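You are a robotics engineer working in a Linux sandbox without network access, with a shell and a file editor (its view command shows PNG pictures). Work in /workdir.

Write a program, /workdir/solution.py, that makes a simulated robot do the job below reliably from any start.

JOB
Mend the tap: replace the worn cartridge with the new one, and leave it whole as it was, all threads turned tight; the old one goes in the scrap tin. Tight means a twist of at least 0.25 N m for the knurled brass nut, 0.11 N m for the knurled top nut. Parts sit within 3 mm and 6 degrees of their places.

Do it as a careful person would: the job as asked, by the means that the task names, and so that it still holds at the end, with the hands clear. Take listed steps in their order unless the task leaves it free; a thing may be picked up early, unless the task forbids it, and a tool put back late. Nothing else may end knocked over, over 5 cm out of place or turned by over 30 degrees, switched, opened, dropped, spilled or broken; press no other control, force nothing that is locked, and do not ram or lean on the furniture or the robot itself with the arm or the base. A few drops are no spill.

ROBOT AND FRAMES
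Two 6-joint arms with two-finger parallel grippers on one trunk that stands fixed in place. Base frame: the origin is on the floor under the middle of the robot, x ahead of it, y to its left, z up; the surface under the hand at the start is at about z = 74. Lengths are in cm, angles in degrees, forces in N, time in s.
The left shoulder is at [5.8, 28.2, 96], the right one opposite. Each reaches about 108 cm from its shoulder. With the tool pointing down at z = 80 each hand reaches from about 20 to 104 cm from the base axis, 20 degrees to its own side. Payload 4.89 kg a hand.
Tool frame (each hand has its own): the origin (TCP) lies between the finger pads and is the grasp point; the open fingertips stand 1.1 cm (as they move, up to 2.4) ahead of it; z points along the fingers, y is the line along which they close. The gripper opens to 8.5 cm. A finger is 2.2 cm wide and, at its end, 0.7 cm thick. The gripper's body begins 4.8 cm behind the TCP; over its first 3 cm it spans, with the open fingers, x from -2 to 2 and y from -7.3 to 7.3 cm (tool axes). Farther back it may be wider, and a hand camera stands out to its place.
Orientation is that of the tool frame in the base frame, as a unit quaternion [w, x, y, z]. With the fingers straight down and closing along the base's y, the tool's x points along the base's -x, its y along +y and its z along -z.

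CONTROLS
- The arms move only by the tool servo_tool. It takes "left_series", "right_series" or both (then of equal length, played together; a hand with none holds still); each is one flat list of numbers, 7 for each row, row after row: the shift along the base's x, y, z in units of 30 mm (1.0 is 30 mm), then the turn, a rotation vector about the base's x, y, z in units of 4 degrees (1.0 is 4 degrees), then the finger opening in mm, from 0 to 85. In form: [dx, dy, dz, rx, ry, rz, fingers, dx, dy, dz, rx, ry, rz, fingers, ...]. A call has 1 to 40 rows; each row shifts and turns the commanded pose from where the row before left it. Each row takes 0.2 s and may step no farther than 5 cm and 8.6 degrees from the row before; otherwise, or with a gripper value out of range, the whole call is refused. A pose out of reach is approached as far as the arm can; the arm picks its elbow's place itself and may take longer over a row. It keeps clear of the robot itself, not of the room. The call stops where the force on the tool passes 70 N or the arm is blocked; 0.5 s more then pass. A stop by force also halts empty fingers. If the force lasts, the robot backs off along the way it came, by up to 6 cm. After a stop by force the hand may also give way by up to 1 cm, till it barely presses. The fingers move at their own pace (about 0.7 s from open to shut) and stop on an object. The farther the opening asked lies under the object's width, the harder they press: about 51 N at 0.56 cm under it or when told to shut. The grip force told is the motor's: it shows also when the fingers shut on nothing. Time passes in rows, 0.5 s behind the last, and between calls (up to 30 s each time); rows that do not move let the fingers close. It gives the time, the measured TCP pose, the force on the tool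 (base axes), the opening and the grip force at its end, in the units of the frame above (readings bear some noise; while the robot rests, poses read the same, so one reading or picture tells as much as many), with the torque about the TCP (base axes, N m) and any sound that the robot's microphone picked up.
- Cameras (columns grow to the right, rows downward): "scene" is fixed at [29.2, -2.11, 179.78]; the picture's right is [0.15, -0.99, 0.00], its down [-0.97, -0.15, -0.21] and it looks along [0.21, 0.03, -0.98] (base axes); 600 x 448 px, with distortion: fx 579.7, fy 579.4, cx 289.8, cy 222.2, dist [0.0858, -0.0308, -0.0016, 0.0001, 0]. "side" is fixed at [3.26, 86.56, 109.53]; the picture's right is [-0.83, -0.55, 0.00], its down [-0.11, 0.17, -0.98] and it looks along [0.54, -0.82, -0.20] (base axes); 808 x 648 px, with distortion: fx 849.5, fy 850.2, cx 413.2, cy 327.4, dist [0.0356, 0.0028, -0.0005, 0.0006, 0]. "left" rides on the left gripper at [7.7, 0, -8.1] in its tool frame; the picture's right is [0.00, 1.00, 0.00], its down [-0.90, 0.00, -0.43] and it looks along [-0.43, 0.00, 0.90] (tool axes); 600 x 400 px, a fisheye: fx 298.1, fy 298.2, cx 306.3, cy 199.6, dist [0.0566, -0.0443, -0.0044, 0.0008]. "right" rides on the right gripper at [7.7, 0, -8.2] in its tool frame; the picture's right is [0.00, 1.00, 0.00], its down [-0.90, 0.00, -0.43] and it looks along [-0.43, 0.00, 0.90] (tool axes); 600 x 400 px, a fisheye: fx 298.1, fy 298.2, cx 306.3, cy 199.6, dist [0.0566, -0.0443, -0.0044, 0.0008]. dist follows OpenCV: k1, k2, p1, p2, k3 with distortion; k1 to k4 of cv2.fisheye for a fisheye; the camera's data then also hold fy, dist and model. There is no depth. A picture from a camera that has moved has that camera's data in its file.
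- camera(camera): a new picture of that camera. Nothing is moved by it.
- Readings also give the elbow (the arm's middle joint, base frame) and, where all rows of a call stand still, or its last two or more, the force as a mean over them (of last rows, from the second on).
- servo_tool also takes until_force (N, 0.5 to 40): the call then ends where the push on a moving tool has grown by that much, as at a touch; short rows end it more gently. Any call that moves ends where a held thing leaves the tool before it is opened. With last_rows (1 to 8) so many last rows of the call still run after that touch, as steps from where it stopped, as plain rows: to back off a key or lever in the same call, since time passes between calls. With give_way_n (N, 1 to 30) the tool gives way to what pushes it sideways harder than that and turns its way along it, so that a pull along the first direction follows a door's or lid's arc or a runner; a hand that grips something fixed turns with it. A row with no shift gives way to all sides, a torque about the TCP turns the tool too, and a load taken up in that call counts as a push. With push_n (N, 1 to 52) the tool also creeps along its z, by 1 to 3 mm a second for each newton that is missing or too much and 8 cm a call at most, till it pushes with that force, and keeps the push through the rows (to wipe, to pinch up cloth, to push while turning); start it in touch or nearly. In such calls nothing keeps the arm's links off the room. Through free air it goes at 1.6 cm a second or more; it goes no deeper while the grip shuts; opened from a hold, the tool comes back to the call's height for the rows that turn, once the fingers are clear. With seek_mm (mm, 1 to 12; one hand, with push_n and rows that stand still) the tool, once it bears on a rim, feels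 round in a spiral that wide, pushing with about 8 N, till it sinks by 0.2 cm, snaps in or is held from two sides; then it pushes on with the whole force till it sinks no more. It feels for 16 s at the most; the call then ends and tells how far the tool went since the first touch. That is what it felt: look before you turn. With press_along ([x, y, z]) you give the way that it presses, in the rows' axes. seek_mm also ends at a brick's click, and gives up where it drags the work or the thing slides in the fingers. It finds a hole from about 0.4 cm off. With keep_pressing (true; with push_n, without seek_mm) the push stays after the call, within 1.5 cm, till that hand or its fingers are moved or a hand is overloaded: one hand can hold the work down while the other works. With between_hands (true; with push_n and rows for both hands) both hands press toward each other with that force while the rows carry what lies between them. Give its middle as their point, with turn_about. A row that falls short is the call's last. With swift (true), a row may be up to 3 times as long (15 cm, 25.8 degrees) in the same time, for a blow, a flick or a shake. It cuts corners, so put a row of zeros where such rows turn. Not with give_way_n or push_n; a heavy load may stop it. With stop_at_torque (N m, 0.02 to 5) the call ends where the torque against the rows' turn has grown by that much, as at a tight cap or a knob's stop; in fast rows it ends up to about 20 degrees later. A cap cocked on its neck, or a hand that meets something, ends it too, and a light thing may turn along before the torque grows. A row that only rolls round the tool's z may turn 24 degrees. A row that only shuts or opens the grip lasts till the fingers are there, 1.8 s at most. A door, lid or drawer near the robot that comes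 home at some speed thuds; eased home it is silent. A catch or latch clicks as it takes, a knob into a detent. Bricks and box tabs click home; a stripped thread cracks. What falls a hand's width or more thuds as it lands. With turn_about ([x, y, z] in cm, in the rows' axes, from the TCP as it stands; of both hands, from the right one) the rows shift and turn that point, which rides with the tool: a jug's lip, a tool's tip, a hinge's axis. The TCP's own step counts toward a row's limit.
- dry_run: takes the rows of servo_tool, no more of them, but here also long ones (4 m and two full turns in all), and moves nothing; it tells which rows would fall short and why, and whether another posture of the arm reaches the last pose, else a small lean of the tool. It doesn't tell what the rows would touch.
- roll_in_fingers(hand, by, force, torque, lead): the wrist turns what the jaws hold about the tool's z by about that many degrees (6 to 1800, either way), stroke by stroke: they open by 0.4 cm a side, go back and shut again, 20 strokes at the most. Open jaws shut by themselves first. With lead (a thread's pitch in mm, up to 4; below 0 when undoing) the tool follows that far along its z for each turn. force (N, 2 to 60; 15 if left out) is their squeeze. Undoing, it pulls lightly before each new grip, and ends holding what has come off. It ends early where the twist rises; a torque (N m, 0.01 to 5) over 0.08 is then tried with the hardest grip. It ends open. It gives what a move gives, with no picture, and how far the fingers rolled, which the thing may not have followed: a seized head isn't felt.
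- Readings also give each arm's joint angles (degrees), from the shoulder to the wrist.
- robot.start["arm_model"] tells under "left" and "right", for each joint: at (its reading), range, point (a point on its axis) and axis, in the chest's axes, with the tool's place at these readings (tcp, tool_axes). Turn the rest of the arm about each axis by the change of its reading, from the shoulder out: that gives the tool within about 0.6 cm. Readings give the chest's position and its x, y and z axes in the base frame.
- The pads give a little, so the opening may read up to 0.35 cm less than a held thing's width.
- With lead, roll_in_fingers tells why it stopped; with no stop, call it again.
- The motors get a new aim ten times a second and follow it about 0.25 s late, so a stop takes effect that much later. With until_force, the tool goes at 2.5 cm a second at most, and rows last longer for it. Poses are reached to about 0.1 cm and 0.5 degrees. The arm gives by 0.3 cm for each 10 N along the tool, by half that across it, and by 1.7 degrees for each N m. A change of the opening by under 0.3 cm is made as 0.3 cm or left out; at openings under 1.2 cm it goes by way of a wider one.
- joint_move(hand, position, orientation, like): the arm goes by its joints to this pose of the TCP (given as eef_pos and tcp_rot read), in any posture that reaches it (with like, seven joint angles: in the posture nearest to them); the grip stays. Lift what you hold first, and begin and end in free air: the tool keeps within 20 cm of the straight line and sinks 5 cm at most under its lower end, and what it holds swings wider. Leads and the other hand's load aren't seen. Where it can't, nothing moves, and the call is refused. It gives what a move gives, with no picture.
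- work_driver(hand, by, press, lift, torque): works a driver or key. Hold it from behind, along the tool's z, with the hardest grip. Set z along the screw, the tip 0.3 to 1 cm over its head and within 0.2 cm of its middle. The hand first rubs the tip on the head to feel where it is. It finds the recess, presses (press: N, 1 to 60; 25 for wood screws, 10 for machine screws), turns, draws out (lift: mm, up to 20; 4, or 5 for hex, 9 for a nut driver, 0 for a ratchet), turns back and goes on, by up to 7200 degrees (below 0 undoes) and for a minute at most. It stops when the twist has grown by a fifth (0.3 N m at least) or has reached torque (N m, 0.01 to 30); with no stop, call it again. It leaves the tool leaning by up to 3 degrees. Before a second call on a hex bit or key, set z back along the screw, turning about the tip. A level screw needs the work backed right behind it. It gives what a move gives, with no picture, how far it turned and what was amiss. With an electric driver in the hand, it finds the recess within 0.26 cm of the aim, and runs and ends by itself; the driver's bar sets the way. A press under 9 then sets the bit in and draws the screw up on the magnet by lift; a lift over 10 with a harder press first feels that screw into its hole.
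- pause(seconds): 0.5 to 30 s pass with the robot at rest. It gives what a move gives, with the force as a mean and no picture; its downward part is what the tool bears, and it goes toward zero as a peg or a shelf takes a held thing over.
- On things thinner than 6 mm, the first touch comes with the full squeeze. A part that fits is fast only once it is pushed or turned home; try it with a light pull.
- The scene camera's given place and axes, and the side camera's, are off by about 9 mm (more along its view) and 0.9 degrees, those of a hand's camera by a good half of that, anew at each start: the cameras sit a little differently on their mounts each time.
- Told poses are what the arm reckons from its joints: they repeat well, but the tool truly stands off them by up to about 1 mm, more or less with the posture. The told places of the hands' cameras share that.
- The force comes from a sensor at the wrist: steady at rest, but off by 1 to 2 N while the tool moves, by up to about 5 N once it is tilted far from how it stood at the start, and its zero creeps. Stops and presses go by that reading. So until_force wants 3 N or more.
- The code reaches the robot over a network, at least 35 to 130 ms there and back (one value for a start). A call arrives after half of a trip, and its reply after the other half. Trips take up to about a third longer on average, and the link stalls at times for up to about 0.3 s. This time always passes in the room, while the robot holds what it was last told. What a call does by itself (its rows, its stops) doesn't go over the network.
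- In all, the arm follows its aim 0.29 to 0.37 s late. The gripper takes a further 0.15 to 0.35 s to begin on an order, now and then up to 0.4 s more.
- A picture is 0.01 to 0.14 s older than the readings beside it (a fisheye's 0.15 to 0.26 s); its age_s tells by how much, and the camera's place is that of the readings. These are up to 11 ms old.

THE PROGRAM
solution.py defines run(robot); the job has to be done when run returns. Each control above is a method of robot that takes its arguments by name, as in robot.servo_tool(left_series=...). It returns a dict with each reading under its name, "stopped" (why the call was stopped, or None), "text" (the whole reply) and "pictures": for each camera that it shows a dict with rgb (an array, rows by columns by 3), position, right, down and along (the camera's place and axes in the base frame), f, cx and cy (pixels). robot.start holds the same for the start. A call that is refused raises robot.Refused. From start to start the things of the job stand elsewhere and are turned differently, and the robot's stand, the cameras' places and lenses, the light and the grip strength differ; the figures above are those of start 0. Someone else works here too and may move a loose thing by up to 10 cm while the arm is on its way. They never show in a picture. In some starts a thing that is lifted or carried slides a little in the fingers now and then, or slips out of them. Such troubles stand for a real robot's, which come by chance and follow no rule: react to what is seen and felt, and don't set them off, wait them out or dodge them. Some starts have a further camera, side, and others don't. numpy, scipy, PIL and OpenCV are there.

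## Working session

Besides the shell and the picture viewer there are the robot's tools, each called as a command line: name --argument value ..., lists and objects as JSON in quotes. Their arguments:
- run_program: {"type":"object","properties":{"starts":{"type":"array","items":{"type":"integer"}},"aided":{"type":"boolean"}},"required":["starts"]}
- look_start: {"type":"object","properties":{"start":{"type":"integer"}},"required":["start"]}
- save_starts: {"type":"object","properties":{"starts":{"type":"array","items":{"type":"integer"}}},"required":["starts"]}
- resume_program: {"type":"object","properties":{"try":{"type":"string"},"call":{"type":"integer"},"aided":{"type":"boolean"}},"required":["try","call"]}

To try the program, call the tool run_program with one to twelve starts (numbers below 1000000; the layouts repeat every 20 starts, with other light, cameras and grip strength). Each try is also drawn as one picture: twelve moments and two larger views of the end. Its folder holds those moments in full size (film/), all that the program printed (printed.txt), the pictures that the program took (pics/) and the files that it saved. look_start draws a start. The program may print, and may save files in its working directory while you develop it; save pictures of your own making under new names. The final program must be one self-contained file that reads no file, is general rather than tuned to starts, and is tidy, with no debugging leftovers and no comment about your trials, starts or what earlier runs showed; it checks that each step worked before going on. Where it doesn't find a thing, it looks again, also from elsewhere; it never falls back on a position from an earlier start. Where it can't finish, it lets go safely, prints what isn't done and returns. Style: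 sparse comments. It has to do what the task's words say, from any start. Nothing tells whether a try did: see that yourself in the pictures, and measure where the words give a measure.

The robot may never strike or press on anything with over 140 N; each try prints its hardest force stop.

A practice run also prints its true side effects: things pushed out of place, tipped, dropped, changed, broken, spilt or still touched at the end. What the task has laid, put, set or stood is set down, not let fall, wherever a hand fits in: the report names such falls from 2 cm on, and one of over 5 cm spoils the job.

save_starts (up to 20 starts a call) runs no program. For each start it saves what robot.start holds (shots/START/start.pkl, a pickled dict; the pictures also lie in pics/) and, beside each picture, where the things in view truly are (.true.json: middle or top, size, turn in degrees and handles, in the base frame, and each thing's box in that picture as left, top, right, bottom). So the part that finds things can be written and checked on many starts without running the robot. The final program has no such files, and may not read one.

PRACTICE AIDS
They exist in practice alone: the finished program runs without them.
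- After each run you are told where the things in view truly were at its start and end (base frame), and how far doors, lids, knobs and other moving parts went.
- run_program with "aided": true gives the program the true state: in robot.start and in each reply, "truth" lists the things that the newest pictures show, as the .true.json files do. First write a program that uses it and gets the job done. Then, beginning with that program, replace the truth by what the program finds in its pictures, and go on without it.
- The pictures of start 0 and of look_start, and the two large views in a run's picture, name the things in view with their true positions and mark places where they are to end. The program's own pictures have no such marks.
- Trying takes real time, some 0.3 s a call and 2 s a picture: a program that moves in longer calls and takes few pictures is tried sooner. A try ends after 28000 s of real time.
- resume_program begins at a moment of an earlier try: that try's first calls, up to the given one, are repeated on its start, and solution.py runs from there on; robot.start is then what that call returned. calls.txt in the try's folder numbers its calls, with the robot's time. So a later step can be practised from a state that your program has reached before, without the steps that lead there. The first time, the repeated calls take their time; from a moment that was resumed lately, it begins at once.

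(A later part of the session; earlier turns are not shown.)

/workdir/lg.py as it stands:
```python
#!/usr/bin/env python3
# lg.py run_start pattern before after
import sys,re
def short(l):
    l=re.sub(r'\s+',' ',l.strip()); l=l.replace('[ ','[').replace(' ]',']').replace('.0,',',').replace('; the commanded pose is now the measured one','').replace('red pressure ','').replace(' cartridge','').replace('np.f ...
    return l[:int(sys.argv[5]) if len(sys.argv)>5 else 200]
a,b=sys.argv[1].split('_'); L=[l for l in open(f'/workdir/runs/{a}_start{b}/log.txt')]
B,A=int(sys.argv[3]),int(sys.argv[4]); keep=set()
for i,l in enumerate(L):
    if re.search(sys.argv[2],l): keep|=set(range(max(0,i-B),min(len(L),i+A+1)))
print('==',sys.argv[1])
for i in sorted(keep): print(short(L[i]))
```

run_program --starts '[2,4,12,13,1,14,15,16]' --aided true

```text
start 2: the program ran to its end; ended at 1226 s after 675 calls; force stops 0; side effects: none; picture: runs/018_start2/film.png
truly, at the start (base frame, cm): new cartridge middle [93.5, 3.4, 78.6], turned 89.0 degrees; chrome handle middle [79.8, 8.0, 86.0], turned -90.0 degrees; chrome dome middle [83.0, 8.0, 83.3], turned -90.0 degrees; knurled top nut middle [83.0, 8.0, 87.7], turned -90.0 degrees; scrap tin top [77.0, -9.5, 74.4], turned -90.0 degrees; leaflet middle [89.1, 39.3, 88.3], turned -94.0 degrees; scrap tin middle [77.0, -9.5, 75.4], turned -90.0 degrees; teal mailer left front ear middle [72.1, -30.5, 74.1], turned to -0.0 degrees (shut 90.0, open 0.0); wall lamp plug middle [99.8, 41.2, 112.2], turned -90.0 degrees; teal mailer left inner wall middle [80.6, -23.2, 74.1], turned to 0.0 degrees (shut 90.0, open 0.0); teal mailer left wall top middle [80.6, -26.4, 74.1], turned to 0.0 degrees (shut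 90.0, open 0.0); teal mailer left outer wall middle [80.6, -29.7, 74.1], turned to -0.0 degrees (shut 90.0, open 0.0); teal mailer front wall middle [72.0, -42.0, 74.1], turned to 0.0 degrees (shut 90.0, open 0.0); teal mailer left back ear middle [89.1, -30.5, 74.1], turned to 0.0 degrees (shut 90.0, open 0.0); teal mailer middle [80.6, -42.0, 74.1], turned -90.0 degrees
truly, at the end (base frame, cm): new cartridge middle [82.9, 7.9, 83.1], turned -90.0 degrees; chrome handle middle [79.8, 8.0, 85.8], turned -90.0 degrees; chrome dome middle [83.0, 8.0, 83.3], turned -45.0 degrees; knurled top nut middle [9.8, -15.5, 5.4], turned -51.0 degrees; worn cartridge middle [76.8, -9.6, 79.0], turned -75.0 degrees; scrap tin top [77.0, -9.5, 74.4], turned -90.0 degrees; scrap tin middle [77.0, -9.5, 75.4], turned -90.0 degrees; teal mailer left inner wall middle [80.6, -23.2, 74.1], turned to 0.0 degrees (shut 90.0, open 0.0); teal mailer left wall top middle [80.6, -26.4, 74.1], turned to 0.0 degrees (shut 90.0, open 0.0); teal mailer left front ear middle [72.1, -30.5, 74.1], turned to -0.0 degrees (shut 90.0, open 0.0); teal mailer left outer wall middle [80.6, -29.7, 74.1], turned to -0.0 degrees (shut 90.0, open 0.0)
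truly, parts that move: teal mailer left front ear turns from 90 (shut) to 0 (open) degrees: -0 at the start, -0 to -0 on the way, -0 at the end; teal mailer left inner wall turns from 90 (shut) to 0 (open) degrees: 0 at the start, 0 to 0 on the way, 0 at the end; teal mailer left wall top turns from 90 (shut) to 0 (open) degrees: 0 at the start, 0 to 0 on the way, 0 at the end; teal mailer left outer wall turns from 90 (shut) to 0 (open) degrees: -0 at the start, -0 to -0 on the way, -0 at the end; teal mailer front wall turns from 90 (shut) to 0 (open) degrees: 0 at the start, 0 to 0 on the way, 0 at the end; teal mailer left back ear turns from 90 (shut) to 0 (open) degrees: 0 at the start, 0 to 0 on the way, 0 at the end; teal mailer left lid wing turns from 90 (shut) to 0 (open) degrees: 0 at the start, 0 to 0 on the way, 0 at the end; teal mailer back wall turns from 90 (shut) to 0 (open) degrees: -0 at the start, -0 to -0 on the way, -0 at the end
trying again: it slipped out of the fingers
trying again: it slipped out of the fingers
trying again: it slipped out of the fingers
trying again: the top nut is not to be seen
trying again: the top nut is not to be seen
trying again: the top nut is not where it was
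trying again: the top nut is not where it was
trying again: the top nut is not where it was
trying again: the top nut is not where it was
Stopped: too many setbacks. Not done: fit the top nut; check the scrap tin.

start 4: the program ran to its end; ended at 901 s after 555 calls; force stops 0; side effects: none; picture: runs/018_start4/film.png
truly, at the start (base frame, cm): new cartridge middle [48.4, 8.3, 78.6], turned -164.0 degrees; chrome handle middle [54.7, -7.0, 86.0], turned -90.0 degrees; chrome dome middle [58.0, -7.0, 83.3], turned -90.0 degrees; knurled top nut middle [58.0, -7.0, 87.7], turned -90.0 degrees; scrap tin top [46.9, -9.4, 74.4], turned 97.0 degrees; wall lamp plug middle [74.8, 26.2, 112.2], turned -90.0 degrees; leaflet middle [63.7, 23.7, 88.3], turned -102.0 degrees; wall lamp cord middle [74.5, 19.5, 134.3]; teal mailer left inner wall middle [55.6, -38.2, 74.1], turned to 0.0 degrees (shut 90.0, open 0.0); teal mailer left back ear middle [64.1, -45.5, 74.1], turned to 0.0 degrees (shut 90.0, open 0.0); teal mailer left wall top middle [55.6, -41.4, 74.1], turned to 0.0 degrees (shut 90.0, open 0.0); teal mailer left lid wing middle [72.7, -46.6, 74.1], turned to 0.0 degrees (shut 90.0, open 0.0); teal mailer left outer wall middle [55.6, -44.7, 74.1], turned to -0.0 degrees (shut 90.0, open 0.0); scrap tin middle [46.9, -9.4, 75.4], turned 97.0 degrees; teal mailer left front ear middle [47.1, -45.5, 74.1], turned to -0.0 degrees (shut 90.0, open 0.0); teal mailer back wall middle [64.2, -57.0, 74.1], turned to -0.0 degrees (shut 90.0, open 0.0)
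truly, at the end (base frame, cm): new cartridge middle [57.9, -7.0, 83.1], turned -90.0 degrees; chrome handle middle [54.8, -7.0, 86.0], turned -90.0 degrees; chrome dome middle [58.0, -7.0, 83.3], turned -135.0 degrees; knurled top nut middle [58.0, -7.0, 87.7], turned -110.0 degrees; worn cartridge middle [46.9, -11.4, 79.0], turned -45.0 degrees; scrap tin top [46.9, -9.4, 74.4], turned 97.0 degrees; scrap tin middle [46.9, -9.4, 75.4], turned 97.0 degrees; teal mailer left inner wall middle [55.6, -38.2, 74.1], turned to 0.0 degrees (shut 90.0, open 0.0); teal mailer left wall top middle [55.6, -41.4, 74.1], turned to 0.0 degrees (shut 90.0, open 0.0); teal mailer left outer wall middle [55.6, -44.7, 74.1], turned to -0.0 degrees (shut 90.0, open 0.0); teal mailer left front ear middle [47.1, -45.5, 74.1], turned to -0.0 degrees (shut 90.0, open 0.0); teal mailer left back ear middle [64.1, -45.5, 74.1], turned to 0.0 degrees (shut 90.0, open 0.0)
truly, parts that move: teal mailer left inner wall turns from 90 (shut) to 0 (open) degrees: 0 at the start, 0 to 0 on the way, 0 at the end; teal mailer left back ear turns from 90 (shut) to 0 (open) degrees: 0 at the start, 0 to 0 on the way, 0 at the end; teal mailer left wall top turns from 90 (shut) to 0 (open) degrees: 0 at the start, 0 to 0 on the way, 0 at the end; teal mailer left lid wing turns from 90 (shut) to 0 (open) degrees: 0 at the start, 0 to 0 on the way, 0 at the end; teal mailer left outer wall turns from 90 (shut) to 0 (open) degrees: -0 at the start, -0 to -0 on the way, -0 at the end; teal mailer left front ear turns from 90 (shut) to 0 (open) degrees: -0 at the start, -0 to -0 on the way, -0 at the end; teal mailer back wall turns from 90 (shut) to 0 (open) degrees: -0 at the start, -0 to -0 on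 the way, -0 at the end; teal mailer lid turns from 90 (shut) to 0 (open) degrees: -0 at the start, -0 to -0 on the way, -0 at the end
trying again: the brass nut is not in the fingers as it should be
trying again: the handle has slid in the fingers
The tap is mended.

start 12: the program ran to its end; ended at 999 s after 589 calls; force stops 0; side effects: none; picture: runs/018_start12/film.png
truly, at the start (base frame, cm): new cartridge middle [78.7, 29.1, 78.6], turned -145.0 degrees; chrome handle middle [79.8, 3.0, 86.0], turned -90.0 degrees; chrome dome middle [83.0, 3.0, 83.3], turned -90.0 degrees; knurled top nut middle [83.0, 3.0, 87.7], turned -90.0 degrees; scrap tin top [71.5, 5.0, 74.4], turned 90.0 degrees; wall lamp plug middle [99.8, 36.2, 112.2], turned -90.0 degrees; leaflet middle [92.9, 34.0, 88.3], turned -90.0 degrees; scrap tin middle [71.5, 5.0, 75.4], turned 90.0 degrees; teal mailer left front ear middle [72.1, -35.5, 74.1], turned to -0.0 degrees (shut 90.0, open 0.0); teal mailer left inner wall middle [80.6, -28.2, 74.1], turned to 0.0 degrees (shut 90.0, open 0.0); teal mailer left wall top middle [80.6, -31.4, 74.1], turned to 0.0 degrees (shut 90.0, open 0.0)
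truly, at the end (base frame, cm): new cartridge middle [82.9, 2.9, 83.1], turned -89.0 degrees; chrome handle middle [79.8, 2.9, 86.0], turned -90.0 degrees; chrome dome middle [83.0, 3.0, 83.3], turned -75.0 degrees; knurled top nut middle [83.0, 3.0, 87.7], turned -5.0 degrees; worn cartridge middle [69.6, 6.8, 79.0], turned -135.0 degrees; scrap tin top [71.5, 5.0, 74.4], turned 90.0 degrees; scrap tin middle [71.5, 5.0, 75.4], turned 90.0 degrees; teal mailer left inner wall middle [80.6, -28.2, 74.1], turned to 0.0 degrees (shut 90.0, open 0.0); teal mailer left wall top middle [80.6, -31.4, 74.1], turned to 0.0 degrees (shut 90.0, open 0.0); teal mailer left front ear middle [72.1, -35.5, 74.1], turned to -0.0 degrees (shut 90.0, open 0.0); teal mailer left outer wall middle [80.6, -34.7, 74.1], turned to -0.0 degrees (shut 90.0, open 0.0)
truly, parts that move: teal mailer left front ear turns from 90 (shut) to 0 (open) degrees: -0 at the start, -0 to -0 on the way, -0 at the end; teal mailer left inner wall turns from 90 (shut) to 0 (open) degrees: 0 at the start, 0 to 0 on the way, 0 at the end; teal mailer left wall top turns from 90 (shut) to 0 (open) degrees: 0 at the start, 0 to 0 on the way, 0 at the end; teal mailer left outer wall turns from 90 (shut) to 0 (open) degrees: -0 at the start, -0 to -0 on the way, -0 at the end; teal mailer left back ear turns from 90 (shut) to 0 (open) degrees: 0 at the start, 0 to 0 on the way, 0 at the end; teal mailer left lid wing turns from 90 (shut) to 0 (open) degrees: 0 at the start, 0 to 0 on the way, 0 at the end; teal mailer front wall turns from 90 (shut) to 0 (open) degrees: 0 at the start, 0 to 0 on the way, 0 at the end; teal mailer back wall turns from 90 (shut) to 0 (open) degrees: -0 at the start, -0 to -0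 on the way, -0 at the end
trying again: the new cartridge has slid in the fingers
trying again: something is in the way of the new cartridge
trying again: something is in the way of the new cartridge
trying again: something is in the way of the new cartridge
trying again: something is in the way of the new cartridge
trying again: it slipped out of the fingers
trying again: it slipped out of the fingers
The tap is mended.

start 13: the program ran to its end; ended at 841 s after 512 calls; force stops 1, the hardest at 70 N; side effects: none; picture: runs/018_start13/film.png
truly, at the start (base frame, cm): new cartridge middle [87.7, 15.3, 78.6], turned -57.0 degrees; chrome handle middle [74.7, 13.0, 86.0], turned -90.0 degrees; chrome dome middle [78.0, 13.0, 83.3], turned -90.0 degrees; knurled top nut middle [78.0, 13.0, 87.7], turned -90.0 degrees; scrap tin top [72.0, -4.5, 74.4], turned -90.0 degrees; leaflet middle [82.6, 43.6, 88.3], turned -83.0 degrees; teal mailer left front ear middle [67.1, -25.5, 74.1], turned to -0.0 degrees (shut 90.0, open 0.0); scrap tin middle [72.0, -4.5, 75.4], turned -90.0 degrees; teal mailer left inner wall middle [75.6, -18.2, 74.1], turned to 0.0 degrees (shut 90.0, open 0.0); teal mailer left wall top middle [75.6, -21.4, 74.1], turned to 0.0 degrees (shut 90.0, open 0.0)
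truly, at the end (base frame, cm): new cartridge middle [77.8, 13.0, 83.1], turned -90.0 degrees; chrome handle middle [74.8, 13.1, 86.0], turned -91.0 degrees; chrome dome middle [78.0, 13.0, 83.3], turned -46.0 degrees; knurled top nut middle [78.0, 13.0, 87.7], turned -66.0 degrees; worn cartridge middle [71.9, -4.3, 79.0], turned -75.0 degrees; scrap tin top [72.0, -4.5, 74.4], turned -90.0 degrees; scrap tin middle [72.0, -4.5, 75.4], turned -90.0 degrees; teal mailer left inner wall middle [75.6, -18.2, 74.1], turned to 0.0 degrees (shut 90.0, open 0.0); teal mailer left wall top middle [75.6, -21.4, 74.1], turned to 0.0 degrees (shut 90.0, open 0.0); teal mailer left outer wall middle [75.6, -24.7, 74.1], turned to -0.0 degrees (shut 90.0, open 0.0); teal mailer left front ear middle [67.1, -25.5, 74.1], turned to -0.0 degrees (shut 90.0, open 0.0); teal mailer left back ear middle [84.1, -25.5, 74.1], turned to 0.0 degrees (shut 90.0, open 0.0)
truly, parts that move: teal mailer left front ear turns from 90 (shut) to 0 (open) degrees: -0 at the start, -0 to -0 on the way, -0 at the end; teal mailer left inner wall turns from 90 (shut) to 0 (open) degrees: 0 at the start, 0 to 0 on the way, 0 at the end; teal mailer left wall top turns from 90 (shut) to 0 (open) degrees: 0 at the start, 0 to 0 on the way, 0 at the end; teal mailer left outer wall turns from 90 (shut) to 0 (open) degrees: -0 at the start, -0 to -0 on the way, -0 at the end; teal mailer left back ear turns from 90 (shut) to 0 (open) degrees: 0 at the start, 0 to 0 on the way, 0 at the end; teal mailer left lid wing turns from 90 (shut) to 0 (open) degrees: 0 at the start, 0 to 0 on the way, 0 at the end; teal mailer back wall turns from 90 (shut) to 0 (open) degrees: -0 at the start, -0 to -0 on the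 way, -0 at the end; teal mailer lid turns from 90 (shut) to 0 (open) degrees: -0 at the start, -0 to -0 on the way, -0 at the end
The tap is mended.

start 1: the program ran to its end; ended at 901 s after 530 calls; force stops 0; side effects: none; picture: runs/018_start1/film.png
truly, at the start (base frame, cm): new cartridge middle [93.8, -7.2, 78.6], turned 68.0 degrees; chrome handle middle [79.7, -7.0, 86.0], turned -90.0 degrees; chrome dome middle [83.0, -7.0, 83.3], turned -90.0 degrees; knurled top nut middle [83.0, -7.0, 87.7], turned -90.0 degrees; scrap tin top [77.0, -24.5, 74.4], turned -90.0 degrees; teal mailer left front ear middle [72.1, -45.5, 74.1], turned to -0.0 degrees (shut 90.0, open 0.0); scrap tin middle [77.0, -24.5, 75.4], turned -90.0 degrees; leaflet middle [88.9, 22.7, 88.3], turned -94.0 degrees; teal mailer left inner wall middle [80.6, -38.2, 74.1], turned to 0.0 degrees (shut 90.0, open 0.0); teal mailer left wall top middle [80.6, -41.4, 74.1], turned to 0.0 degrees (shut 90.0, open 0.0); teal mailer left outer wall middle [80.6, -44.7, 74.1], turned to -0.0 degrees (shut 90.0, open 0.0); teal mailer front wall middle [72.0, -57.0, 74.1], turned to 0.0 degrees (shut 90.0, open 0.0)
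truly, at the end (base frame, cm): new cartridge middle [82.9, -7.0, 83.1], turned -91.0 degrees; chrome handle middle [79.8, -6.9, 86.0], turned -91.0 degrees; chrome dome middle [83.0, -7.0, 83.3], turned -45.0 degrees; knurled top nut middle [83.0, -7.0, 87.7], turned 113.0 degrees; worn cartridge middle [76.8, -24.5, 79.0], turned -75.0 degrees; scrap tin top [77.0, -24.5, 74.4], turned -90.0 degrees; scrap tin middle [77.0, -24.5, 75.4], turned -90.0 degrees; teal mailer left inner wall middle [80.6, -38.2, 74.1], turned to 0.0 degrees (shut 90.0, open 0.0); teal mailer left wall top middle [80.6, -41.4, 74.1], turned to 0.0 degrees (shut 90.0, open 0.0); teal mailer left front ear middle [72.1, -45.5, 74.1], turned to -0.0 degrees (shut 90.0, open 0.0); teal mailer left outer wall middle [80.6, -44.7, 74.1], turned to -0.0 degrees (shut 90.0, open 0.0); teal mailer left back ear middle [89.1, -45.5, 74.1], turned to 0.0 degrees (shut 90.0, open 0.0)
truly, parts that move: teal mailer left front ear turns from 90 (shut) to 0 (open) degrees: -0 at the start, -0 to -0 on the way, -0 at the end; teal mailer left inner wall turns from 90 (shut) to 0 (open) degrees: 0 at the start, 0 to 0 on the way, 0 at the end; teal mailer left wall top turns from 90 (shut) to 0 (open) degrees: 0 at the start, 0 to 0 on the way, 0 at the end; teal mailer left outer wall turns from 90 (shut) to 0 (open) degrees: -0 at the start, -0 to -0 on the way, -0 at the end; teal mailer front wall turns from 90 (shut) to 0 (open) degrees: 0 at the start, 0 to 0 on the way, 0 at the end; teal mailer left back ear turns from 90 (shut) to 0 (open) degrees: 0 at the start, 0 to 0 on the way, 0 at the end; teal mailer left lid wing turns from 90 (shut) to 0 (open) degrees: 0 at the start, 0 to 0 on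 the way, 0 at the end; teal mailer back wall turns from 90 (shut) to 0 (open) degrees: -0 at the start, -0 to -0 on the way, -0 at the end
The tap is mended.

start 14: the program ran to its end; ended at 946 s after 549 calls; force stops 0; side effects: none; picture: runs/018_start14/film.png
truly, at the start (base frame, cm): new cartridge middle [62.9, 13.6, 78.6], turned -162.0 degrees; chrome handle middle [69.7, -2.0, 86.0], turned -90.0 degrees; chrome dome middle [73.0, -2.0, 83.3], turned -90.0 degrees; knurled top nut middle [73.0, -2.0, 87.7], turned -90.0 degrees; scrap tin top [67.0, -19.5, 74.4], turned -90.0 degrees; leaflet middle [81.6, 29.5, 88.3], turned -93.0 degrees; wall lamp plug middle [89.8, 31.2, 112.2], turned -90.0 degrees; scrap tin middle [67.0, -19.5, 75.4], turned -90.0 degrees; teal mailer left front ear middle [62.1, -40.5, 74.1], turned to -0.0 degrees (shut 90.0, open 0.0); teal mailer left inner wall middle [70.6, -33.2, 74.1], turned to 0.0 degrees (shut 90.0, open 0.0); teal mailer left wall top middle [70.6, -36.4, 74.1], turned to 0.0 degrees (shut 90.0, open 0.0); teal mailer left outer wall middle [70.6, -39.7, 74.1], turned to -0.0 degrees (shut 90.0, open 0.0); wall lamp cord middle [89.5, 24.5, 134.3]; teal mailer front wall middle [62.0, -52.0, 74.1], turned to 0.0 degrees (shut 90.0, open 0.0); teal mailer left back ear middle [79.1, -40.5, 74.1], turned to 0.0 degrees (shut 90.0, open 0.0)
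truly, at the end (base frame, cm): new cartridge middle [72.9, -2.0, 83.1], turned -91.0 degrees; chrome handle middle [69.9, -2.0, 86.0], turned -91.0 degrees; chrome dome middle [73.0, -2.0, 83.3], turned -135.0 degrees; knurled top nut middle [73.0, -2.0, 87.7], turned -165.0 degrees; worn cartridge middle [66.9, -19.6, 79.0], turned -75.0 degrees; scrap tin top [67.0, -19.5, 74.4], turned -90.0 degrees; scrap tin middle [67.0, -19.5, 75.4], turned -90.0 degrees; teal mailer left inner wall middle [70.6, -33.2, 74.1], turned to 0.0 degrees (shut 90.0, open 0.0); teal mailer left wall top middle [70.6, -36.4, 74.1], turned to 0.0 degrees (shut 90.0, open 0.0); teal mailer left outer wall middle [70.6, -39.7, 74.1], turned to -0.0 degrees (shut 90.0, open 0.0); teal mailer left front ear middle [62.1, -40.5, 74.1], turned to -0.0 degrees (shut 90.0, open 0.0); teal mailer left back ear middle [79.1, -40.5, 74.1], turned to 0.0 degrees (shut 90.0, open 0.0)
truly, parts that move: teal mailer left front ear turns from 90 (shut) to 0 (open) degrees: -0 at the start, -0 to -0 on the way, -0 at the end; teal mailer left inner wall turns from 90 (shut) to 0 (open) degrees: 0 at the start, 0 to 0 on the way, 0 at the end; teal mailer left wall top turns from 90 (shut) to 0 (open) degrees: 0 at the start, 0 to 0 on the way, 0 at the end; teal mailer left outer wall turns from 90 (shut) to 0 (open) degrees: -0 at the start, -0 to -0 on the way, -0 at the end; teal mailer front wall turns from 90 (shut) to 0 (open) degrees: 0 at the start, 0 to 0 on the way, 0 at the end; teal mailer left back ear turns from 90 (shut) to 0 (open) degrees: 0 at the start, 0 to 0 on the way, 0 at the end; teal mailer left lid wing turns from 90 (shut) to 0 (open) degrees: 0 at the start, 0 to 0 on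 the way, 0 at the end; teal mailer lid turns from 90 (shut) to 0 (open) degrees: -0 at the start, -0 to -0 on the way, -0 at the end
trying again: the top nut is not in the fingers as it should be
The tap is mended.

start 15: the program ran to its end; ended at 870 s after 527 calls; force stops 0; side effects: none; picture: runs/018_start15/film.png
truly, at the start (base frame, cm): new cartridge middle [91.5, -4.3, 78.6], turned -104.0 degrees; chrome handle middle [74.8, 8.0, 86.0], turned -90.0 degrees; chrome dome middle [78.0, 8.0, 83.3], turned -90.0 degrees; knurled top nut middle [78.0, 8.0, 87.7], turned -90.0 degrees; scrap tin top [72.0, -9.5, 74.4], turned -90.0 degrees; scrap tin middle [72.0, -9.5, 75.4], turned -90.0 degrees; teal mailer left front ear middle [67.1, -30.5, 74.1], turned to -0.0 degrees (shut 90.0, open 0.0); teal mailer left inner wall middle [75.6, -23.2, 74.1], turned to 0.0 degrees (shut 90.0, open 0.0); teal mailer left wall top middle [75.6, -26.4, 74.1], turned to 0.0 degrees (shut 90.0, open 0.0); teal mailer left outer wall middle [75.6, -29.7, 74.1], turned to -0.0 degrees (shut 90.0, open 0.0); wall lamp plug middle [94.8, 41.2, 112.2], turned -90.0 degrees; leaflet middle [86.1, 38.4, 88.3], turned -91.0 degrees; teal mailer front wall middle [67.0, -42.0, 74.1], turned to 0.0 degrees (shut 90.0, open 0.0); teal mailer left back ear middle [84.1, -30.5, 74.1], turned to 0.0 degrees (shut 90.0, open 0.0); teal mailer middle [75.6, -42.0, 74.1], turned -90.0 degrees; wall lamp cord middle [94.5, 34.5, 134.3]
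truly, at the end (base frame, cm): new cartridge middle [77.9, 8.0, 83.1], turned -90.0 degrees; chrome handle middle [74.8, 8.0, 86.0], turned -91.0 degrees; chrome dome middle [78.0, 8.0, 83.3], turned -45.0 degrees; knurled top nut middle [78.0, 8.0, 87.7], turned -67.0 degrees; worn cartridge middle [71.9, -9.6, 79.0], turned -74.0 degrees; scrap tin top [72.0, -9.5, 74.4], turned -90.0 degrees; scrap tin middle [72.0, -9.5, 75.4], turned -90.0 degrees; teal mailer left inner wall middle [75.6, -23.2, 74.1], turned to 0.0 degrees (shut 90.0, open 0.0); teal mailer left wall top middle [75.6, -26.4, 74.1], turned to 0.0 degrees (shut 90.0, open 0.0); teal mailer left front ear middle [67.1, -30.5, 74.1], turned to -0.0 degrees (shut 90.0, open 0.0); teal mailer left outer wall middle [75.6, -29.7, 74.1], turned to -0.0 degrees (shut 90.0, open 0.0); teal mailer left back ear middle [84.1, -30.5, 74.1], turned to 0.0 degrees (shut 90.0, open 0.0)
truly, parts that move: teal mailer left front ear turns from 90 (shut) to 0 (open) degrees: -0 at the start, -0 to -0 on the way, -0 at the end; teal mailer left inner wall turns from 90 (shut) to 0 (open) degrees: 0 at the start, 0 to 0 on the way, 0 at the end; teal mailer left wall top turns from 90 (shut) to 0 (open) degrees: 0 at the start, 0 to 0 on the way, 0 at the end; teal mailer left outer wall turns from 90 (shut) to 0 (open) degrees: -0 at the start, -0 to -0 on the way, -0 at the end; teal mailer front wall turns from 90 (shut) to 0 (open) degrees: 0 at the start, 0 to 0 on the way, 0 at the end; teal mailer left back ear turns from 90 (shut) to 0 (open) degrees: 0 at the start, 0 to 0 on the way, 0 at the end; teal mailer left lid wing turns from 90 (shut) to 0 (open) degrees: 0 at the start, 0 to 0 on the way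, 0 at the end; teal mailer back wall turns from 90 (shut) to 0 (open) degrees: -0 at the start, -0 to -0 on the way, -0 at the end
The tap is mended.

start 16: the program ran to its end; ended at 950 s after 487 calls; force stops 0; side effects: none; picture: runs/018_start16/film.png
truly, at the start (base frame, cm): new cartridge middle [69.8, 5.5, 78.6], turned 42.0 degrees; chrome handle middle [74.8, 3.0, 86.0], turned -90.0 degrees; chrome dome middle [78.0, 3.0, 83.3], turned -90.0 degrees; knurled top nut middle [78.0, 3.0, 87.7], turned -90.0 degrees; scrap tin top [72.0, -14.5, 74.4], turned -90.0 degrees; leaflet middle [81.8, 33.4, 88.3], turned -104.0 degrees; wall lamp plug middle [94.8, 36.2, 112.2], turned -90.0 degrees; wall lamp cord middle [94.5, 29.5, 134.3]; scrap tin middle [72.0, -14.5, 75.4], turned -90.0 degrees; teal mailer left front ear middle [67.1, -35.5, 74.1], turned to -0.0 degrees (shut 90.0, open 0.0)
truly, at the end (base frame, cm): new cartridge middle [69.8, 5.5, 78.6], turned 42.0 degrees; red pressure ring middle [81.0, -8.1, 74.5], turned -75.0 degrees; chrome handle middle [85.0, -14.5, 74.9], turned -44.0 degrees; knurled brass nut middle [66.0, 11.5, 75.0], turned -149.0 degrees; chrome dome middle [69.0, -3.5, 75.5], turned -45.0 degrees; knurled top nut middle [85.5, -6.5, 74.8], turned -89.0 degrees; worn cartridge middle [71.8, -14.6, 79.0], turned -74.0 degrees; scrap tin top [72.0, -14.5, 74.4], turned -90.0 degrees; scrap tin middle [72.0, -14.5, 75.4], turned -90.0 degrees; teal mailer left inner wall middle [75.6, -28.2, 74.1], turned to 0.0 degrees (shut 90.0, open 0.0); teal mailer left wall top middle [75.6, -31.4, 74.1], turned to 0.0 degrees (shut 90.0, open 0.0); teal mailer left outer wall middle [75.6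, -34.7, 74.1], turned to -0.0 degrees (shut 90.0, open 0.0); teal mailer left front ear middle [67.1, -35.5, 74.1], turned to -0.0 degrees (shut 90.0, open 0.0); teal mailer left back ear middle [84.1, -35.5, 74.1], turned to 0.0 degrees (shut 90.0, open 0.0)
truly, parts that move: teal mailer left front ear turns from 90 (shut) to 0 (open) degrees: -0 at the start, -0 to -0 on the way, -0 at the end; teal mailer left inner wall turns from 90 (shut) to 0 (open) degrees: 0 at the start, 0 to 0 on the way, 0 at the end; teal mailer left wall top turns from 90 (shut) to 0 (open) degrees: 0 at the start, 0 to 0 on the way, 0 at the end; teal mailer left outer wall turns from 90 (shut) to 0 (open) degrees: -0 at the start, -0 to -0 on the way, -0 at the end; teal mailer left back ear turns from 90 (shut) to 0 (open) degrees: 0 at the start, 0 to 0 on the way, 0 at the end; teal mailer left lid wing turns from 90 (shut) to 0 (open) degrees: 0 at the start, 0 to 0 on the way, 0 at the end; teal mailer back wall turns from 90 (shut) to 0 (open) degrees: -0 at the start, -0 to -0 on the way, -0 at the end; teal mailer lid turns from 90 (shut) to 0 (open) degrees: -0 at the start, -0 to -0 on the way, -0 at the end
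trying again: the scrap tin is not to be seen
trying again: the scrap tin is not to be seen
trying again: the scrap tin is not to be seen
trying again: the scrap tin is not to be seen
trying again: the scrap tin is not to be seen
trying again: the scrap tin is not to be seen
trying again: the scrap tin is not to be seen
Stopped: too many setbacks. Not done: put the worn cartridge in the scrap tin; fit the new cartridge; fit the pressure ring; fit the brass nut; fit the dome; fit the handle; fit the top nut; check the scrap tin.
```

```bash
cd /workdir; python3 lg.py 018_2 'SETBACK|heard|!!|suspect|inspect|perched|rearrange|carried_top|gripped_top' 0 0 200 | head -50
```

```text
== 018_2
[163.8] pic 018_gripped_top [82.91 7.86 90.08 120.25 -0.14] handle(79.7, 8, 85.9, -90, 4) top nut(82.9, 8, 88.3, 29, 0)
[170.4] pic 019_carried_top [73.82 16.43 80.02 59.75 -0.26] handle(79.7, 8, 85.8, -90, 4) top nut(73.9, 16.6, 78.3, -32, 0)
[201.0] !! stopped in row 14 (left hand): the held thing left the tool [] [76.33 24.57 79.93 30.02 -0.08] 3.26 [0.16 0.67 0.03]
[201.0] SETBACK it slipped out of the fingers
[212.1] suspect handle [76.65 24.17] 1.00 [76.76 24.19 73.7] 4.23 0.57
[212.1] suspect handle [73.15 23.42] 0.86 [76.76 24.2 73.7] 4.73 0.58
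[212.1] suspect handle [69.65 22.67] 0.65 [66.72 22.01 75.92] 163.73 0.43
[212.1] suspect handle [88.9 12.17] 0.28 [90.57 8.51 74.89] 162.90 0.29
[212.1] suspect handle [91.15 14.92] 0.26 [93.04 14.75 75.87] 175.02 0.31
[212.1] suspect handle [80.15 13.17] 0.24 [79.37 11.52 73.72] 7.38 0.29
[233.2] inspect handle [74.34 23.66 73.96] (([76.75, 24.03, 73.93]), ([-0.02, 0. , 1.]), (-169.50874529074437)) 0.51
[259.0] !! ['heard: pop'] [82.92 7.91 86.3 14.93 0.48] 5.44 [-0.1 0.5 -0.2]
[485.3] inspect new [93.27 3.3 73.96] (([93.42, 3.29, 74.01]), ([-0.02, 0. , 1.]), (2.185290827343191)) 0.52
[485.3] rearrange new 0 [92.99 3.5 81.19 -30. 15.] [(0, 0, 6.5)] [69.04 18.12 81.19 -30. 15.]
[621.7] !! stopped in row 5 (left hand): the held thing left the tool [] [73.77 33. 81.32 30.02 -0.19] 4.03 [-1.1 1.1 0.7]
[621.7] SETBACK it slipped out of the fingers
[630.8] suspect brass nut [73.65 33.42] 1.00 [73.51 33.3 73.94] 1.65 0.69
[630.8] suspect brass nut [93.9 3.17] 0.90 [96.38 2.07 76.1] 177.70 0.24
[630.8] suspect brass nut [87.4 7.92] 0.54 [86.23 10.38 74.16] 9.78 0.27
[630.8] suspect brass nut [97.4 3.42] 0.50 [99.57 0.13 76.67] 91.30 0.26
[630.8] suspect brass nut [90.65 4.67] 0.47 [86.89 4.93 76.3] 93.05 0.26
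[630.8] suspect brass nut [90.9 1.17] 0.39 [89.68 -0.54 75.09] 87.97 0.30
[649.3] inspect brass nut [73.53 33.31 73.96] (([73.52, 33.28, 73.98]), ([-0.01, 0.01, 1.]), (0.29543779007705123)) 0.66
[822.1] !! stopped in row 16 (left hand): the force on the tool changed by as much as was asked; the commanded pose now l ['heard: snap'] [82.92 7.88 87.16 59.9 0.14] 2.62 [-1. 1.1 4.3]
[884.7] pic 109_gripped_top [73.87 16.48 76.5 30.02 -0.19] top nut(74, 16.6, 74.8, -32, 0)
[888.6] !! stopped in row 7 (left hand): the held thing left the tool [] [78.36 12.2 92.12 74.79 0.14] 1.82 [-0.3 0.5 -0.2]
[888.6] SETBACK it slipped out of the fingers
[889.7] !! ['heard: thud'] [78.37 12.19 92.1 74.79 0.12] 3.52 [-0.27 0.85 -0.47]
[897.5] suspect top nut [94.9 3.17] 1.00 [92.56 3.1 75.29] 98.54 0.28
[897.5] suspect top nut [79.15 -12.08] 0.65 [77.6 -10.42 75.4] 99.21 0.33
[897.5] suspect top nut [91.4 2.92] 0.58 [90.04 4.02 75.37] 96.22 0.32
[897.5] suspect top nut [75.15 -15.83] 0.41 [72.72 -16.48 75.27] 79.78 0.39
[897.5] suspect top nut [97.65 0.92] 0.32 [96.95 2.83 75.18] 92.03 0.22
[897.5] suspect top nut [83.15 -6.83] 0.30 [81.07 -5.65 75.77] 95.92 0.37
[913.0] inspect top nut [72.81 -15.74 73.96] (([73.33, -16.58, 75.41]), ([-0.1 , 0.99, 0.13]), (-121.27743984773292)) 0.28
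[932.9] inspect top nut [81.81 -5.73 74.31] (([80.76, -3.6 , 76.32]), ([0.12, -0.87, -0.48]), (-147.87300653103028)) 0.34
[950.8] perched top nut (([82.48, 7.54, 86.75]), (2.033001044685343), (-174.96973386838334)) 0.16
[958.5] suspect top nut [94.65 3.42] 0.79 [92.61 2.57 75.24] 98.16 0.23
[958.5] suspect top nut [79.15 -12.08] 0.52 [76.47 -10.11 75.15] 164.65 0.35
[958.5] suspect top nut [91.15 3.17] 0.52 [89.67 4.11 75.28] 93.92 0.27
[958.5] suspect top nut [74.9 -15.83] 0.33 [73.81 -16.82 75.87] 97.92 0.35
[958.5] suspect top nut [82.65 -7.58] 0.32 [80.71 -6.12 74.9] 100.47 0.27
[958.5] suspect top nut [79.15 -8.58] 0.25 [76.84 -9.39 75.72] 96.00 0.39
[975.0] inspect top nut [76.57 -8.69 74.31] (([76.36, -9.54, 75.87]), ([-0.02, -0.04, -1.]), (-174.99062655655237)) 0.26
[994.5] inspect top nut [76.55 -9.93 74.31] (([76.36, -9.41, 75.79]), ([0.04, -0.17, -0.99]), (175.7919895376404)) 0.27
[994.5] SETBACK the top nut is not to be seen
[1005.0] suspect top nut [94.9 3.17] 1.00 [92.58 2.9 75.35] 97.99 0.28
[1005.0] suspect top nut [79.15 -12.08] 0.65 [76.5 -10.08 75.12] 170.93 0.36
[1005.0] suspect top nut [91.4 2.92] 0.58 [90.28 3.81 75.04] 98.91 0.30
```

```bash
cd /workdir && python3 lg.py 018_16 'find_tin' 0 0 100 | sed -n 9,14p; python3 lg.py 018_13 '!!' 3 2 200 | head -24; python3 lg.py 018_14 SETBACK 3 1 200; python3 lg.py 018_4 SETBACK 3 1 200
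```

```text
[595.6] find_tin [72.02 -14.52] 0.00 0.94
[734.9] find_tin [72.02 -14.52] 0.00 0.98
[871.3] find_tin [76.77 18.98] -14.38 0.47
[903.2] find_tin [76.77 18.98] -14.38 0.45
[912.6] find_tin [76.77 18.98] -14.38 0.47
[921.9] find_tin [76.77 18.98] -14.38 0.46
== 018_13
[192.5] still top nut 0.52
[192.5] still handle 0.50
[204.4] pic 028_gripped_dome [77.98 13. 84.49 15.06 -0.1] brass nut(78, 13, 83, -90, 0)
[206.4] !! ['heard: pop'] [78.03 13. 86.3 15.06 -0.11] 5.45 [0.5 0.1 -0.4]
[206.4] pulled dome [0.5 0.1 -0.4] 5.45
[211.4] pic 029_carried_dome [68.97 6.54 80.12 59.9 -0.2] dome(69, 6.5, 79, -45, 0)
[437.9] pic 054_has_slid_new [78.02 13. 93.2 -0.11 0.] new(77.9, 13, 90.8, -90, 1)
[437.9] slide new -0.05 0.31
[441.8] ease new 0 0 0 -0.25
[454.9] !! stopped in row 22 (left hand): the force on the tool passed its limit at 70 N (the readings are from after the [] [78.1 13.02 87.54 -0.11 -0.] 1.56 [-1.6 0.3 4.]
[458.1] proud new 0.05
[458.1] fitted new 0.05
[652.0] pic 075_has_slid_dome [78. 13.01 92.2 59.9 0.11] dome(78, 13, 91.1, -46, 0)
[652.0] slide dome -0.06 0.54
[657.2] ease dome 0 0 0 0.06
[664.6] !! stopped in row 15 (left hand): the force on the tool changed by as much as was asked; the commanded pose now l ['heard: snap'] [78. 13.05 87.21 59.9 0.21] 2.64 [-1.7 0.2 4.4]
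[668.3] proud dome -0.01
[668.3] fitted dome -0.01
== 018_14
[759.4] still top nut 0.37
[764.1] pic 087_take_top [83.37 -8.52 83.04 15.06 -0.16]
[764.1] see top nut [83.49 -8.71 73.94] 180.00 0.67
[772.9] SETBACK the top nut is not in the fingers as it should be
[780.8] pic 088_overview [58.72 13.63 111.98 0.23 5.04] top nut(77.2, -10.4, 74.8, -157, 0)
== 018_4
[493.4] still brass nut 0.64
[497.8] pic 066_take_brass [50.42 -20.95 83.05 29.66 -0.08]
[497.8] see brass nut [50.39 -20.92 74.] -60.00 0.68
[505.0] SETBACK the brass nut is not in the fingers as it should be
[512.4] pic 067_overview [43.98 9.08 111.93 0.11 4.93] brass nut(45.2, -22, 75, -89, 0)
[722.1] pic 089_gripped_handle [64.97 -18.81 76.5 29.44 -0.12] handle(61.8, -19.7, 74.9, -74, 0)
[727.0] pic 090_has_slid_handle [57.91 -7. 92.2 15.06 -0.26] handle(54.6, -7.1, 90.6, -89, 0)
[727.0] slide handle 0.70 0.33
[727.0] SETBACK the handle has slid in the fingers
[730.7] pic 091_carried_handle [67.52 -8.36 79.93 -59.84 -0.2] handle(66.6, -5.2, 78.3, -164, 0)
```

```bash
cd /workdir && python3 lg.py 018_12 'SETBACK' 3 0 170 | grep -v still | head -34; python3 lg.py 018_12 'inspect|suspect' 0 0 150 | head -16; ls runs/018_start16/*overview* | sed -n '23,26p'; python3 pk.py 3 1 018_16/045 018_16/046 018_16/047 018_12/has_slid_new 018_2/110
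```

```text
== 018_12
[437.2] pic 053_gripped_new [78.67 28.94 81.17 35.28 -0.07] new(78.7, 29.1, 78.7, -145, 0)
[443.9] pic 054_has_slid_new [82.97 3. 93.26 89.92 0.] new(82.8, 3.1, 89.2, -90, 0)
[443.9] slide new 1.20 0.36
[443.9] SETBACK the new has slid in the fingers
[448.1] pic 055_carried_new [81.48 21.99 84.65 60.26 0.27] new(81.4, 22.1, 80.6, -120, 0)
[452.2] set down new [81.46 21.95 81.17 60. 0.] 1.54
[453.3] SETBACK something is in the way of the new
[456.3] pic 056_carried_new [73.97 25.03 84.65 60.26 0.27] new(73.9, 25.2, 80.6, -120, 0)
[460.3] set down new [73.96 24.95 81.17 60. 0.] 1.55
[461.5] SETBACK something is in the way of the new
[467.1] pic 057_carried_new [70.92 -10.98 84.66 59.75 0.14] new(70.8, -10.8, 80.6, -120, 0)
[471.3] set down new [70.96 -11.05 81.17 60. 0.] 1.57
[472.4] SETBACK something is in the way of the new
[479.2] pic 058_carried_new [75.3 36.92 84.65 59.75 0.14] new(75.2, 37.1, 80.6, -120, 0)
[483.2] set down new [75.46 36.95 81.17 60. 0.] 1.56
[484.4] SETBACK something is in the way of the new
[488.7] !! stopped in row 14 (left hand): the held thing left the tool [] [70.86 18.93 84.77 59.75 0.14] 1.47 [-0.07 -0.49 1.08]
[488.7] SETBACK it slipped out of the fingers
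[613.3] see brass nut [72.38 -5.03 74.07] -60.00 0.64
[621.4] pic 082_gripped_brass [72.32 -5.05 76.57 104.95 0.02] brass nut(72.3, -5, 75.1, -90, 0)
[623.1] !! stopped in row 6 (left hand): the held thing left the tool [] [72.29 -5.03 82.49 104.95 -0.] 4.03 [-0.5 0.3 -0.7]
[623.1] SETBACK it slipped out of the fingers
== 018_12
[497.8] suspect new [78.96 29.2] 1.00 [80.73 29.32 76.29] 106.33 0.25
[497.8] suspect new [67.96 20.7] 0.98 [67.97 20.63 74.17] 0.28 0.44
[497.8] suspect new [80.46 32.45] 0.61 [82.24 32. 76.54] 97.96 0.26
[497.8] suspect new [87.46 3.7] 0.56 [87.4 7.55 74.44] 80.22 0.26
[497.8] suspect new [68.46 24.2] 0.54 [67.72 18.9 76.09] 91.89 0.28
[497.8] suspect new [75.71 -3.3] 0.46 [70.32 -3.78 75.94] 92.52 0.25
[516.8] inspect new [67.95 20.63 74.07] (([67.98, 20.64, 74.15]), ([0., 0., 1.]), (-0.355944145267672)) 0.43
[633.0] suspect brass nut [78.96 29.45] 0.90 [80.8 34.68 73.49] 81.72 0.35
[633.0] suspect brass nut [73.96 -4.8] 0.81 [72.45 -5.04 73.95] 4.62 0.67
[633.0] suspect brass nut [70.46 -4.8] 0.55 [72.45 -5.06 73.94] 5.02 0.67
[633.0] suspect brass nut [80.46 32.7] 0.50 [80.32 33.24 74.6] 77.92 0.35
[633.0] suspect brass nut [86.96 2.45] 0.42 [86.92 -0.19 76.47] 93.20 0.25
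[633.0] suspect brass nut [78.71 -13.05] 0.34 [75.25 -15.43 76.14] 173.57 0.48
[649.7] inspect brass nut [72.54 -5.04 74.07] (([72.53, -5.04, 74.07]), ([0.03, 0.02, 1.]), (1.0421177701464712)) 0.66
runs/018_start16/069_overview.pk
runs/018_start16/078_overview_new.pk
runs/018_start16/079_overview_new.pk
runs/018_start16/089_overview.pk
```

View /workdir/v/m.png

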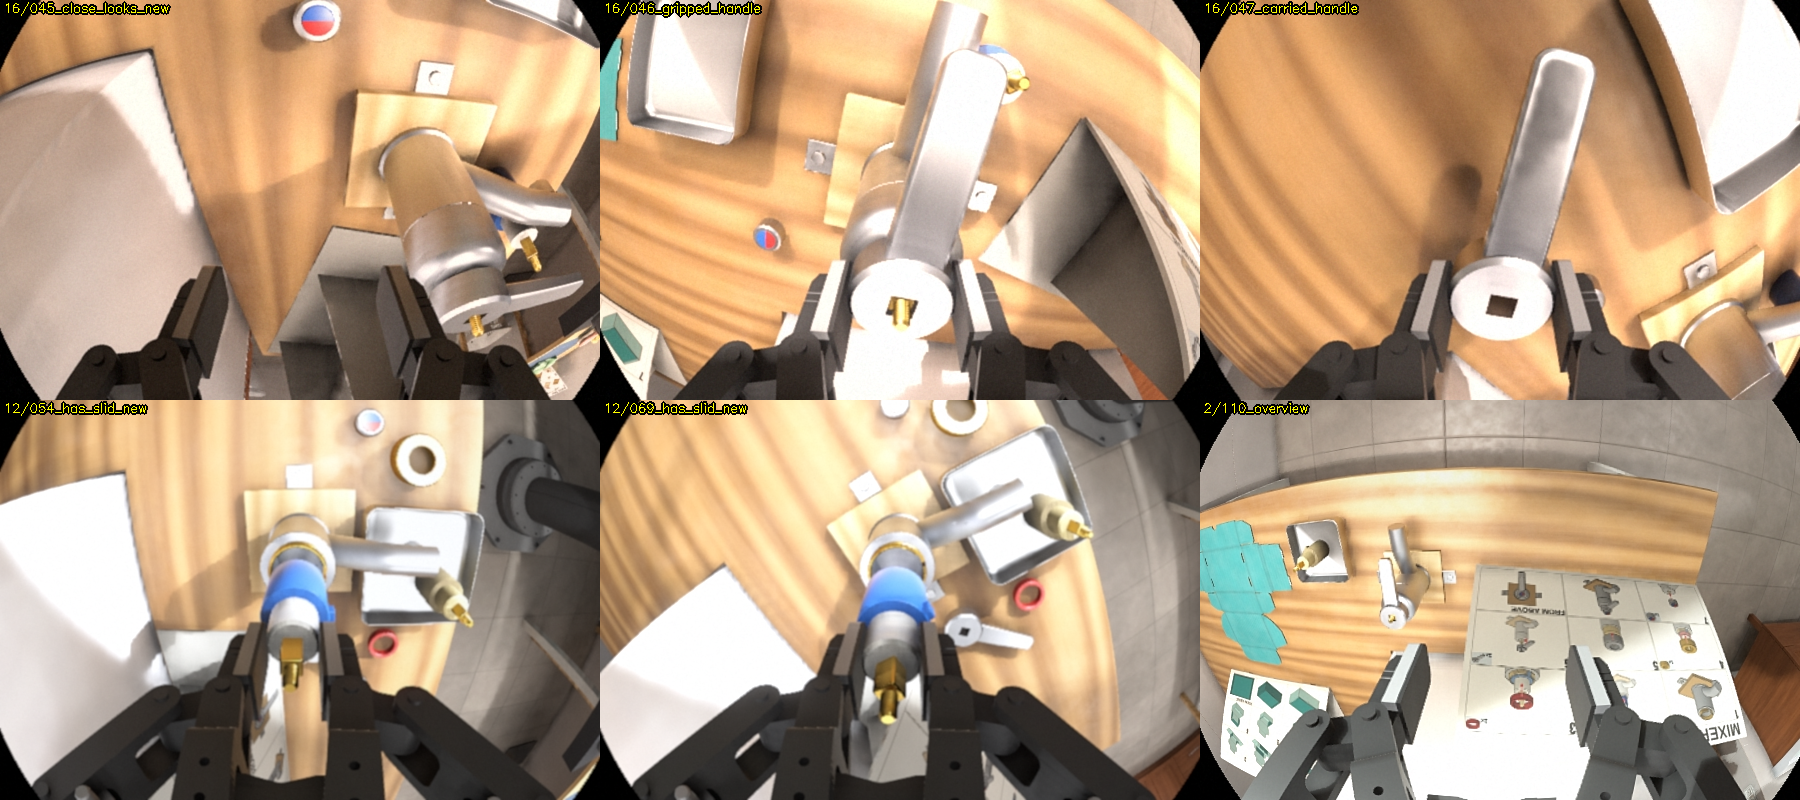

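```bash
cd /workdir && python3 lg.py 018_16 'STEP|still new|inspect|perched|find_tin' 0 0 130 | head -44; ls runs/018_start16/*overview* | tail -22 | head -3; python3 pk.py 3 1 018_16/002 018_16/003 018_16/004 $(ls runs/018_start16/*overview* | tail -3 | sed 's/.*start16.\([0-9]*\)_.*/018_16\/\1/')
```

```text
== 018_16
[0.0] STEP look the bench over
[25.4] find_tin [72.45 -14.98] 0.00 0.76
[45.5] find_tin [72.02 -14.52] 0.00 0.90
[55.1] find_tin [72.02 -14.52] 0.00 0.90
[55.1] STEP take off the top nut
[64.9] find_tin [72.02 -14.52] 0.00 0.95
[64.9] inspect new [121.98 -14.92 73.94] None 0
[64.9] inspect new [116.55 -16.83 73.94] None 0
[82.0] perched new (([78.27, 3.51, 82.08]), (5.631173131286235), (-177.14843918700262)) 0.22
[88.7] inspect new [120.72 -9.5 73.94] None 0
[88.7] inspect new [116.94 -16.95 73.94] None 0
[183.4] STEP take off the handle
[192.8] find_tin [72.02 -14.52] 0.00 0.94
[192.8] inspect new [116.48 -16.63 73.94] None 0
[210.1] inspect new [85.79 -3.1 73.94] (([86.16, -7.34, 75.98]), ([-0.07, 1. , 0.01]), (-153.79958685976703)) 0.16
[227.2] perched new (([77.64, 3.5 , 81.95]), (3.374083924080802), (179.1977992157306)) 0.16
[253.5] inspect new [85.55 -3.02 73.94] (([86.18, -7.26, 75.75]), ([0. , 1. , 0.03]), (-34.49366363127798)) 0.16
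[271.7] inspect new [86.19 4.62 73.94] (([84.95, 7.24, 75.81]), ([-0.02, -1. , -0.08]), (-118.86017680422772)) 0.16
[298.4] STEP take off the dome
[307.8] find_tin [72.02 -14.52] 0.00 0.93
[326.3] inspect new [85.74 -4.29 73.94] (([85.8 , -0.59, 75.71]), ([-0.04, -1. , -0.]), (-178.42224690984133)) 0.17
[326.3] inspect new [92.93 17.59 73.94] None 0
[343.5] perched new (([78.48, 3.17, 78.37]), (3.7032632355077175), (177.73298925453702)) 0.23
[370.4] inspect new [86.26 9.89 73.94] (([85.86, 8.67, 76.08]), ([0.2 , 0.98, -0.07]), (133.60566990877118)) 0.17
[374.3] inspect new [93.03 12.89 73.94] (([92.46, 8.35, 75.53]), ([0. , 1. , 0.03]), (-155.28806266650727)) 0.22
[400.5] STEP take off the brass nut
[409.3] find_tin [72.02 -14.52] 0.00 0.97
[409.3] inspect new [93.13 17.69 73.94] None 0
[427.9] inspect new [81.08 -3.29 73.94] (([86.15, -2.26, 75.49]), ([-0.96, 0.29, -0.04]), (-135.5404105885191)) 0.16
[445.1] perched new (([78.13, 3.13, 78.37]), (1.7740216292018407), (-179.688768417048)) 0.27
[472.8] inspect new [70.35 -3.33 73.94] (([68.24, -5.41, 75.92]), ([0.41, 0.91, -0.12]), (25.300444038475614)) 0.21
[490.0] inspect new [82.13 7.97 73.94] (([87.12, 6.47, 75.47]), ([-1. , -0.08, -0.02]), (-95.87395626167408)) 0.19
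[587.4] STEP take off the pressure ring
[595.6] find_tin [72.02 -14.52] 0.00 0.94
[614.7] inspect new [70.32 -3.32 73.94] (([68.26, -5.47, 75.98]), ([0.41, 0.91, -0.11]), (39.553005071513994)) 0.20
[634.1] inspect new [86.06 -4.31 73.94] (([85.72, -0.57, 75.59]), ([-0.03, -1. , 0.02]), (12.532644525581924)) 0.17
[651.0] perched new (([78. , 3.27, 78.55]), (2.0911599559301286), (-174.80901076135032)) 0.30
[678.0] inspect new [70.29 -3.34 73.94] (([67.6 , -4.95, 76.06]), ([0.66, 0.72, -0.2]), (38.10601890677716)) 0.22
[697.3] inspect new [67.95 13.8 73.94] (([64.11, 11.45, 75.29]), ([0.97, 0.23, 0.06]), (-119.41512278853105)) 0.17
[725.8] STEP put the worn in the scrap tin
[734.9] find_tin [72.02 -14.52] 0.00 0.98
[752.3] inspect new [81.23 -2.97 73.94] (([81.12, -6. , 76.08]), ([0.01, 1. , -0.09]), (39.775481860161335)) 0.18
[770.6] inspect new [85.83 -4.26 73.94] (([85.76, -0.6 , 75.62]), ([-0.04, -1. , 0.02]), (12.983257406852301)) 0.17
runs/018_start16/132_overview_new.pk
runs/018_start16/143_overview.pk
runs/018_start16/144_overview.pk
```

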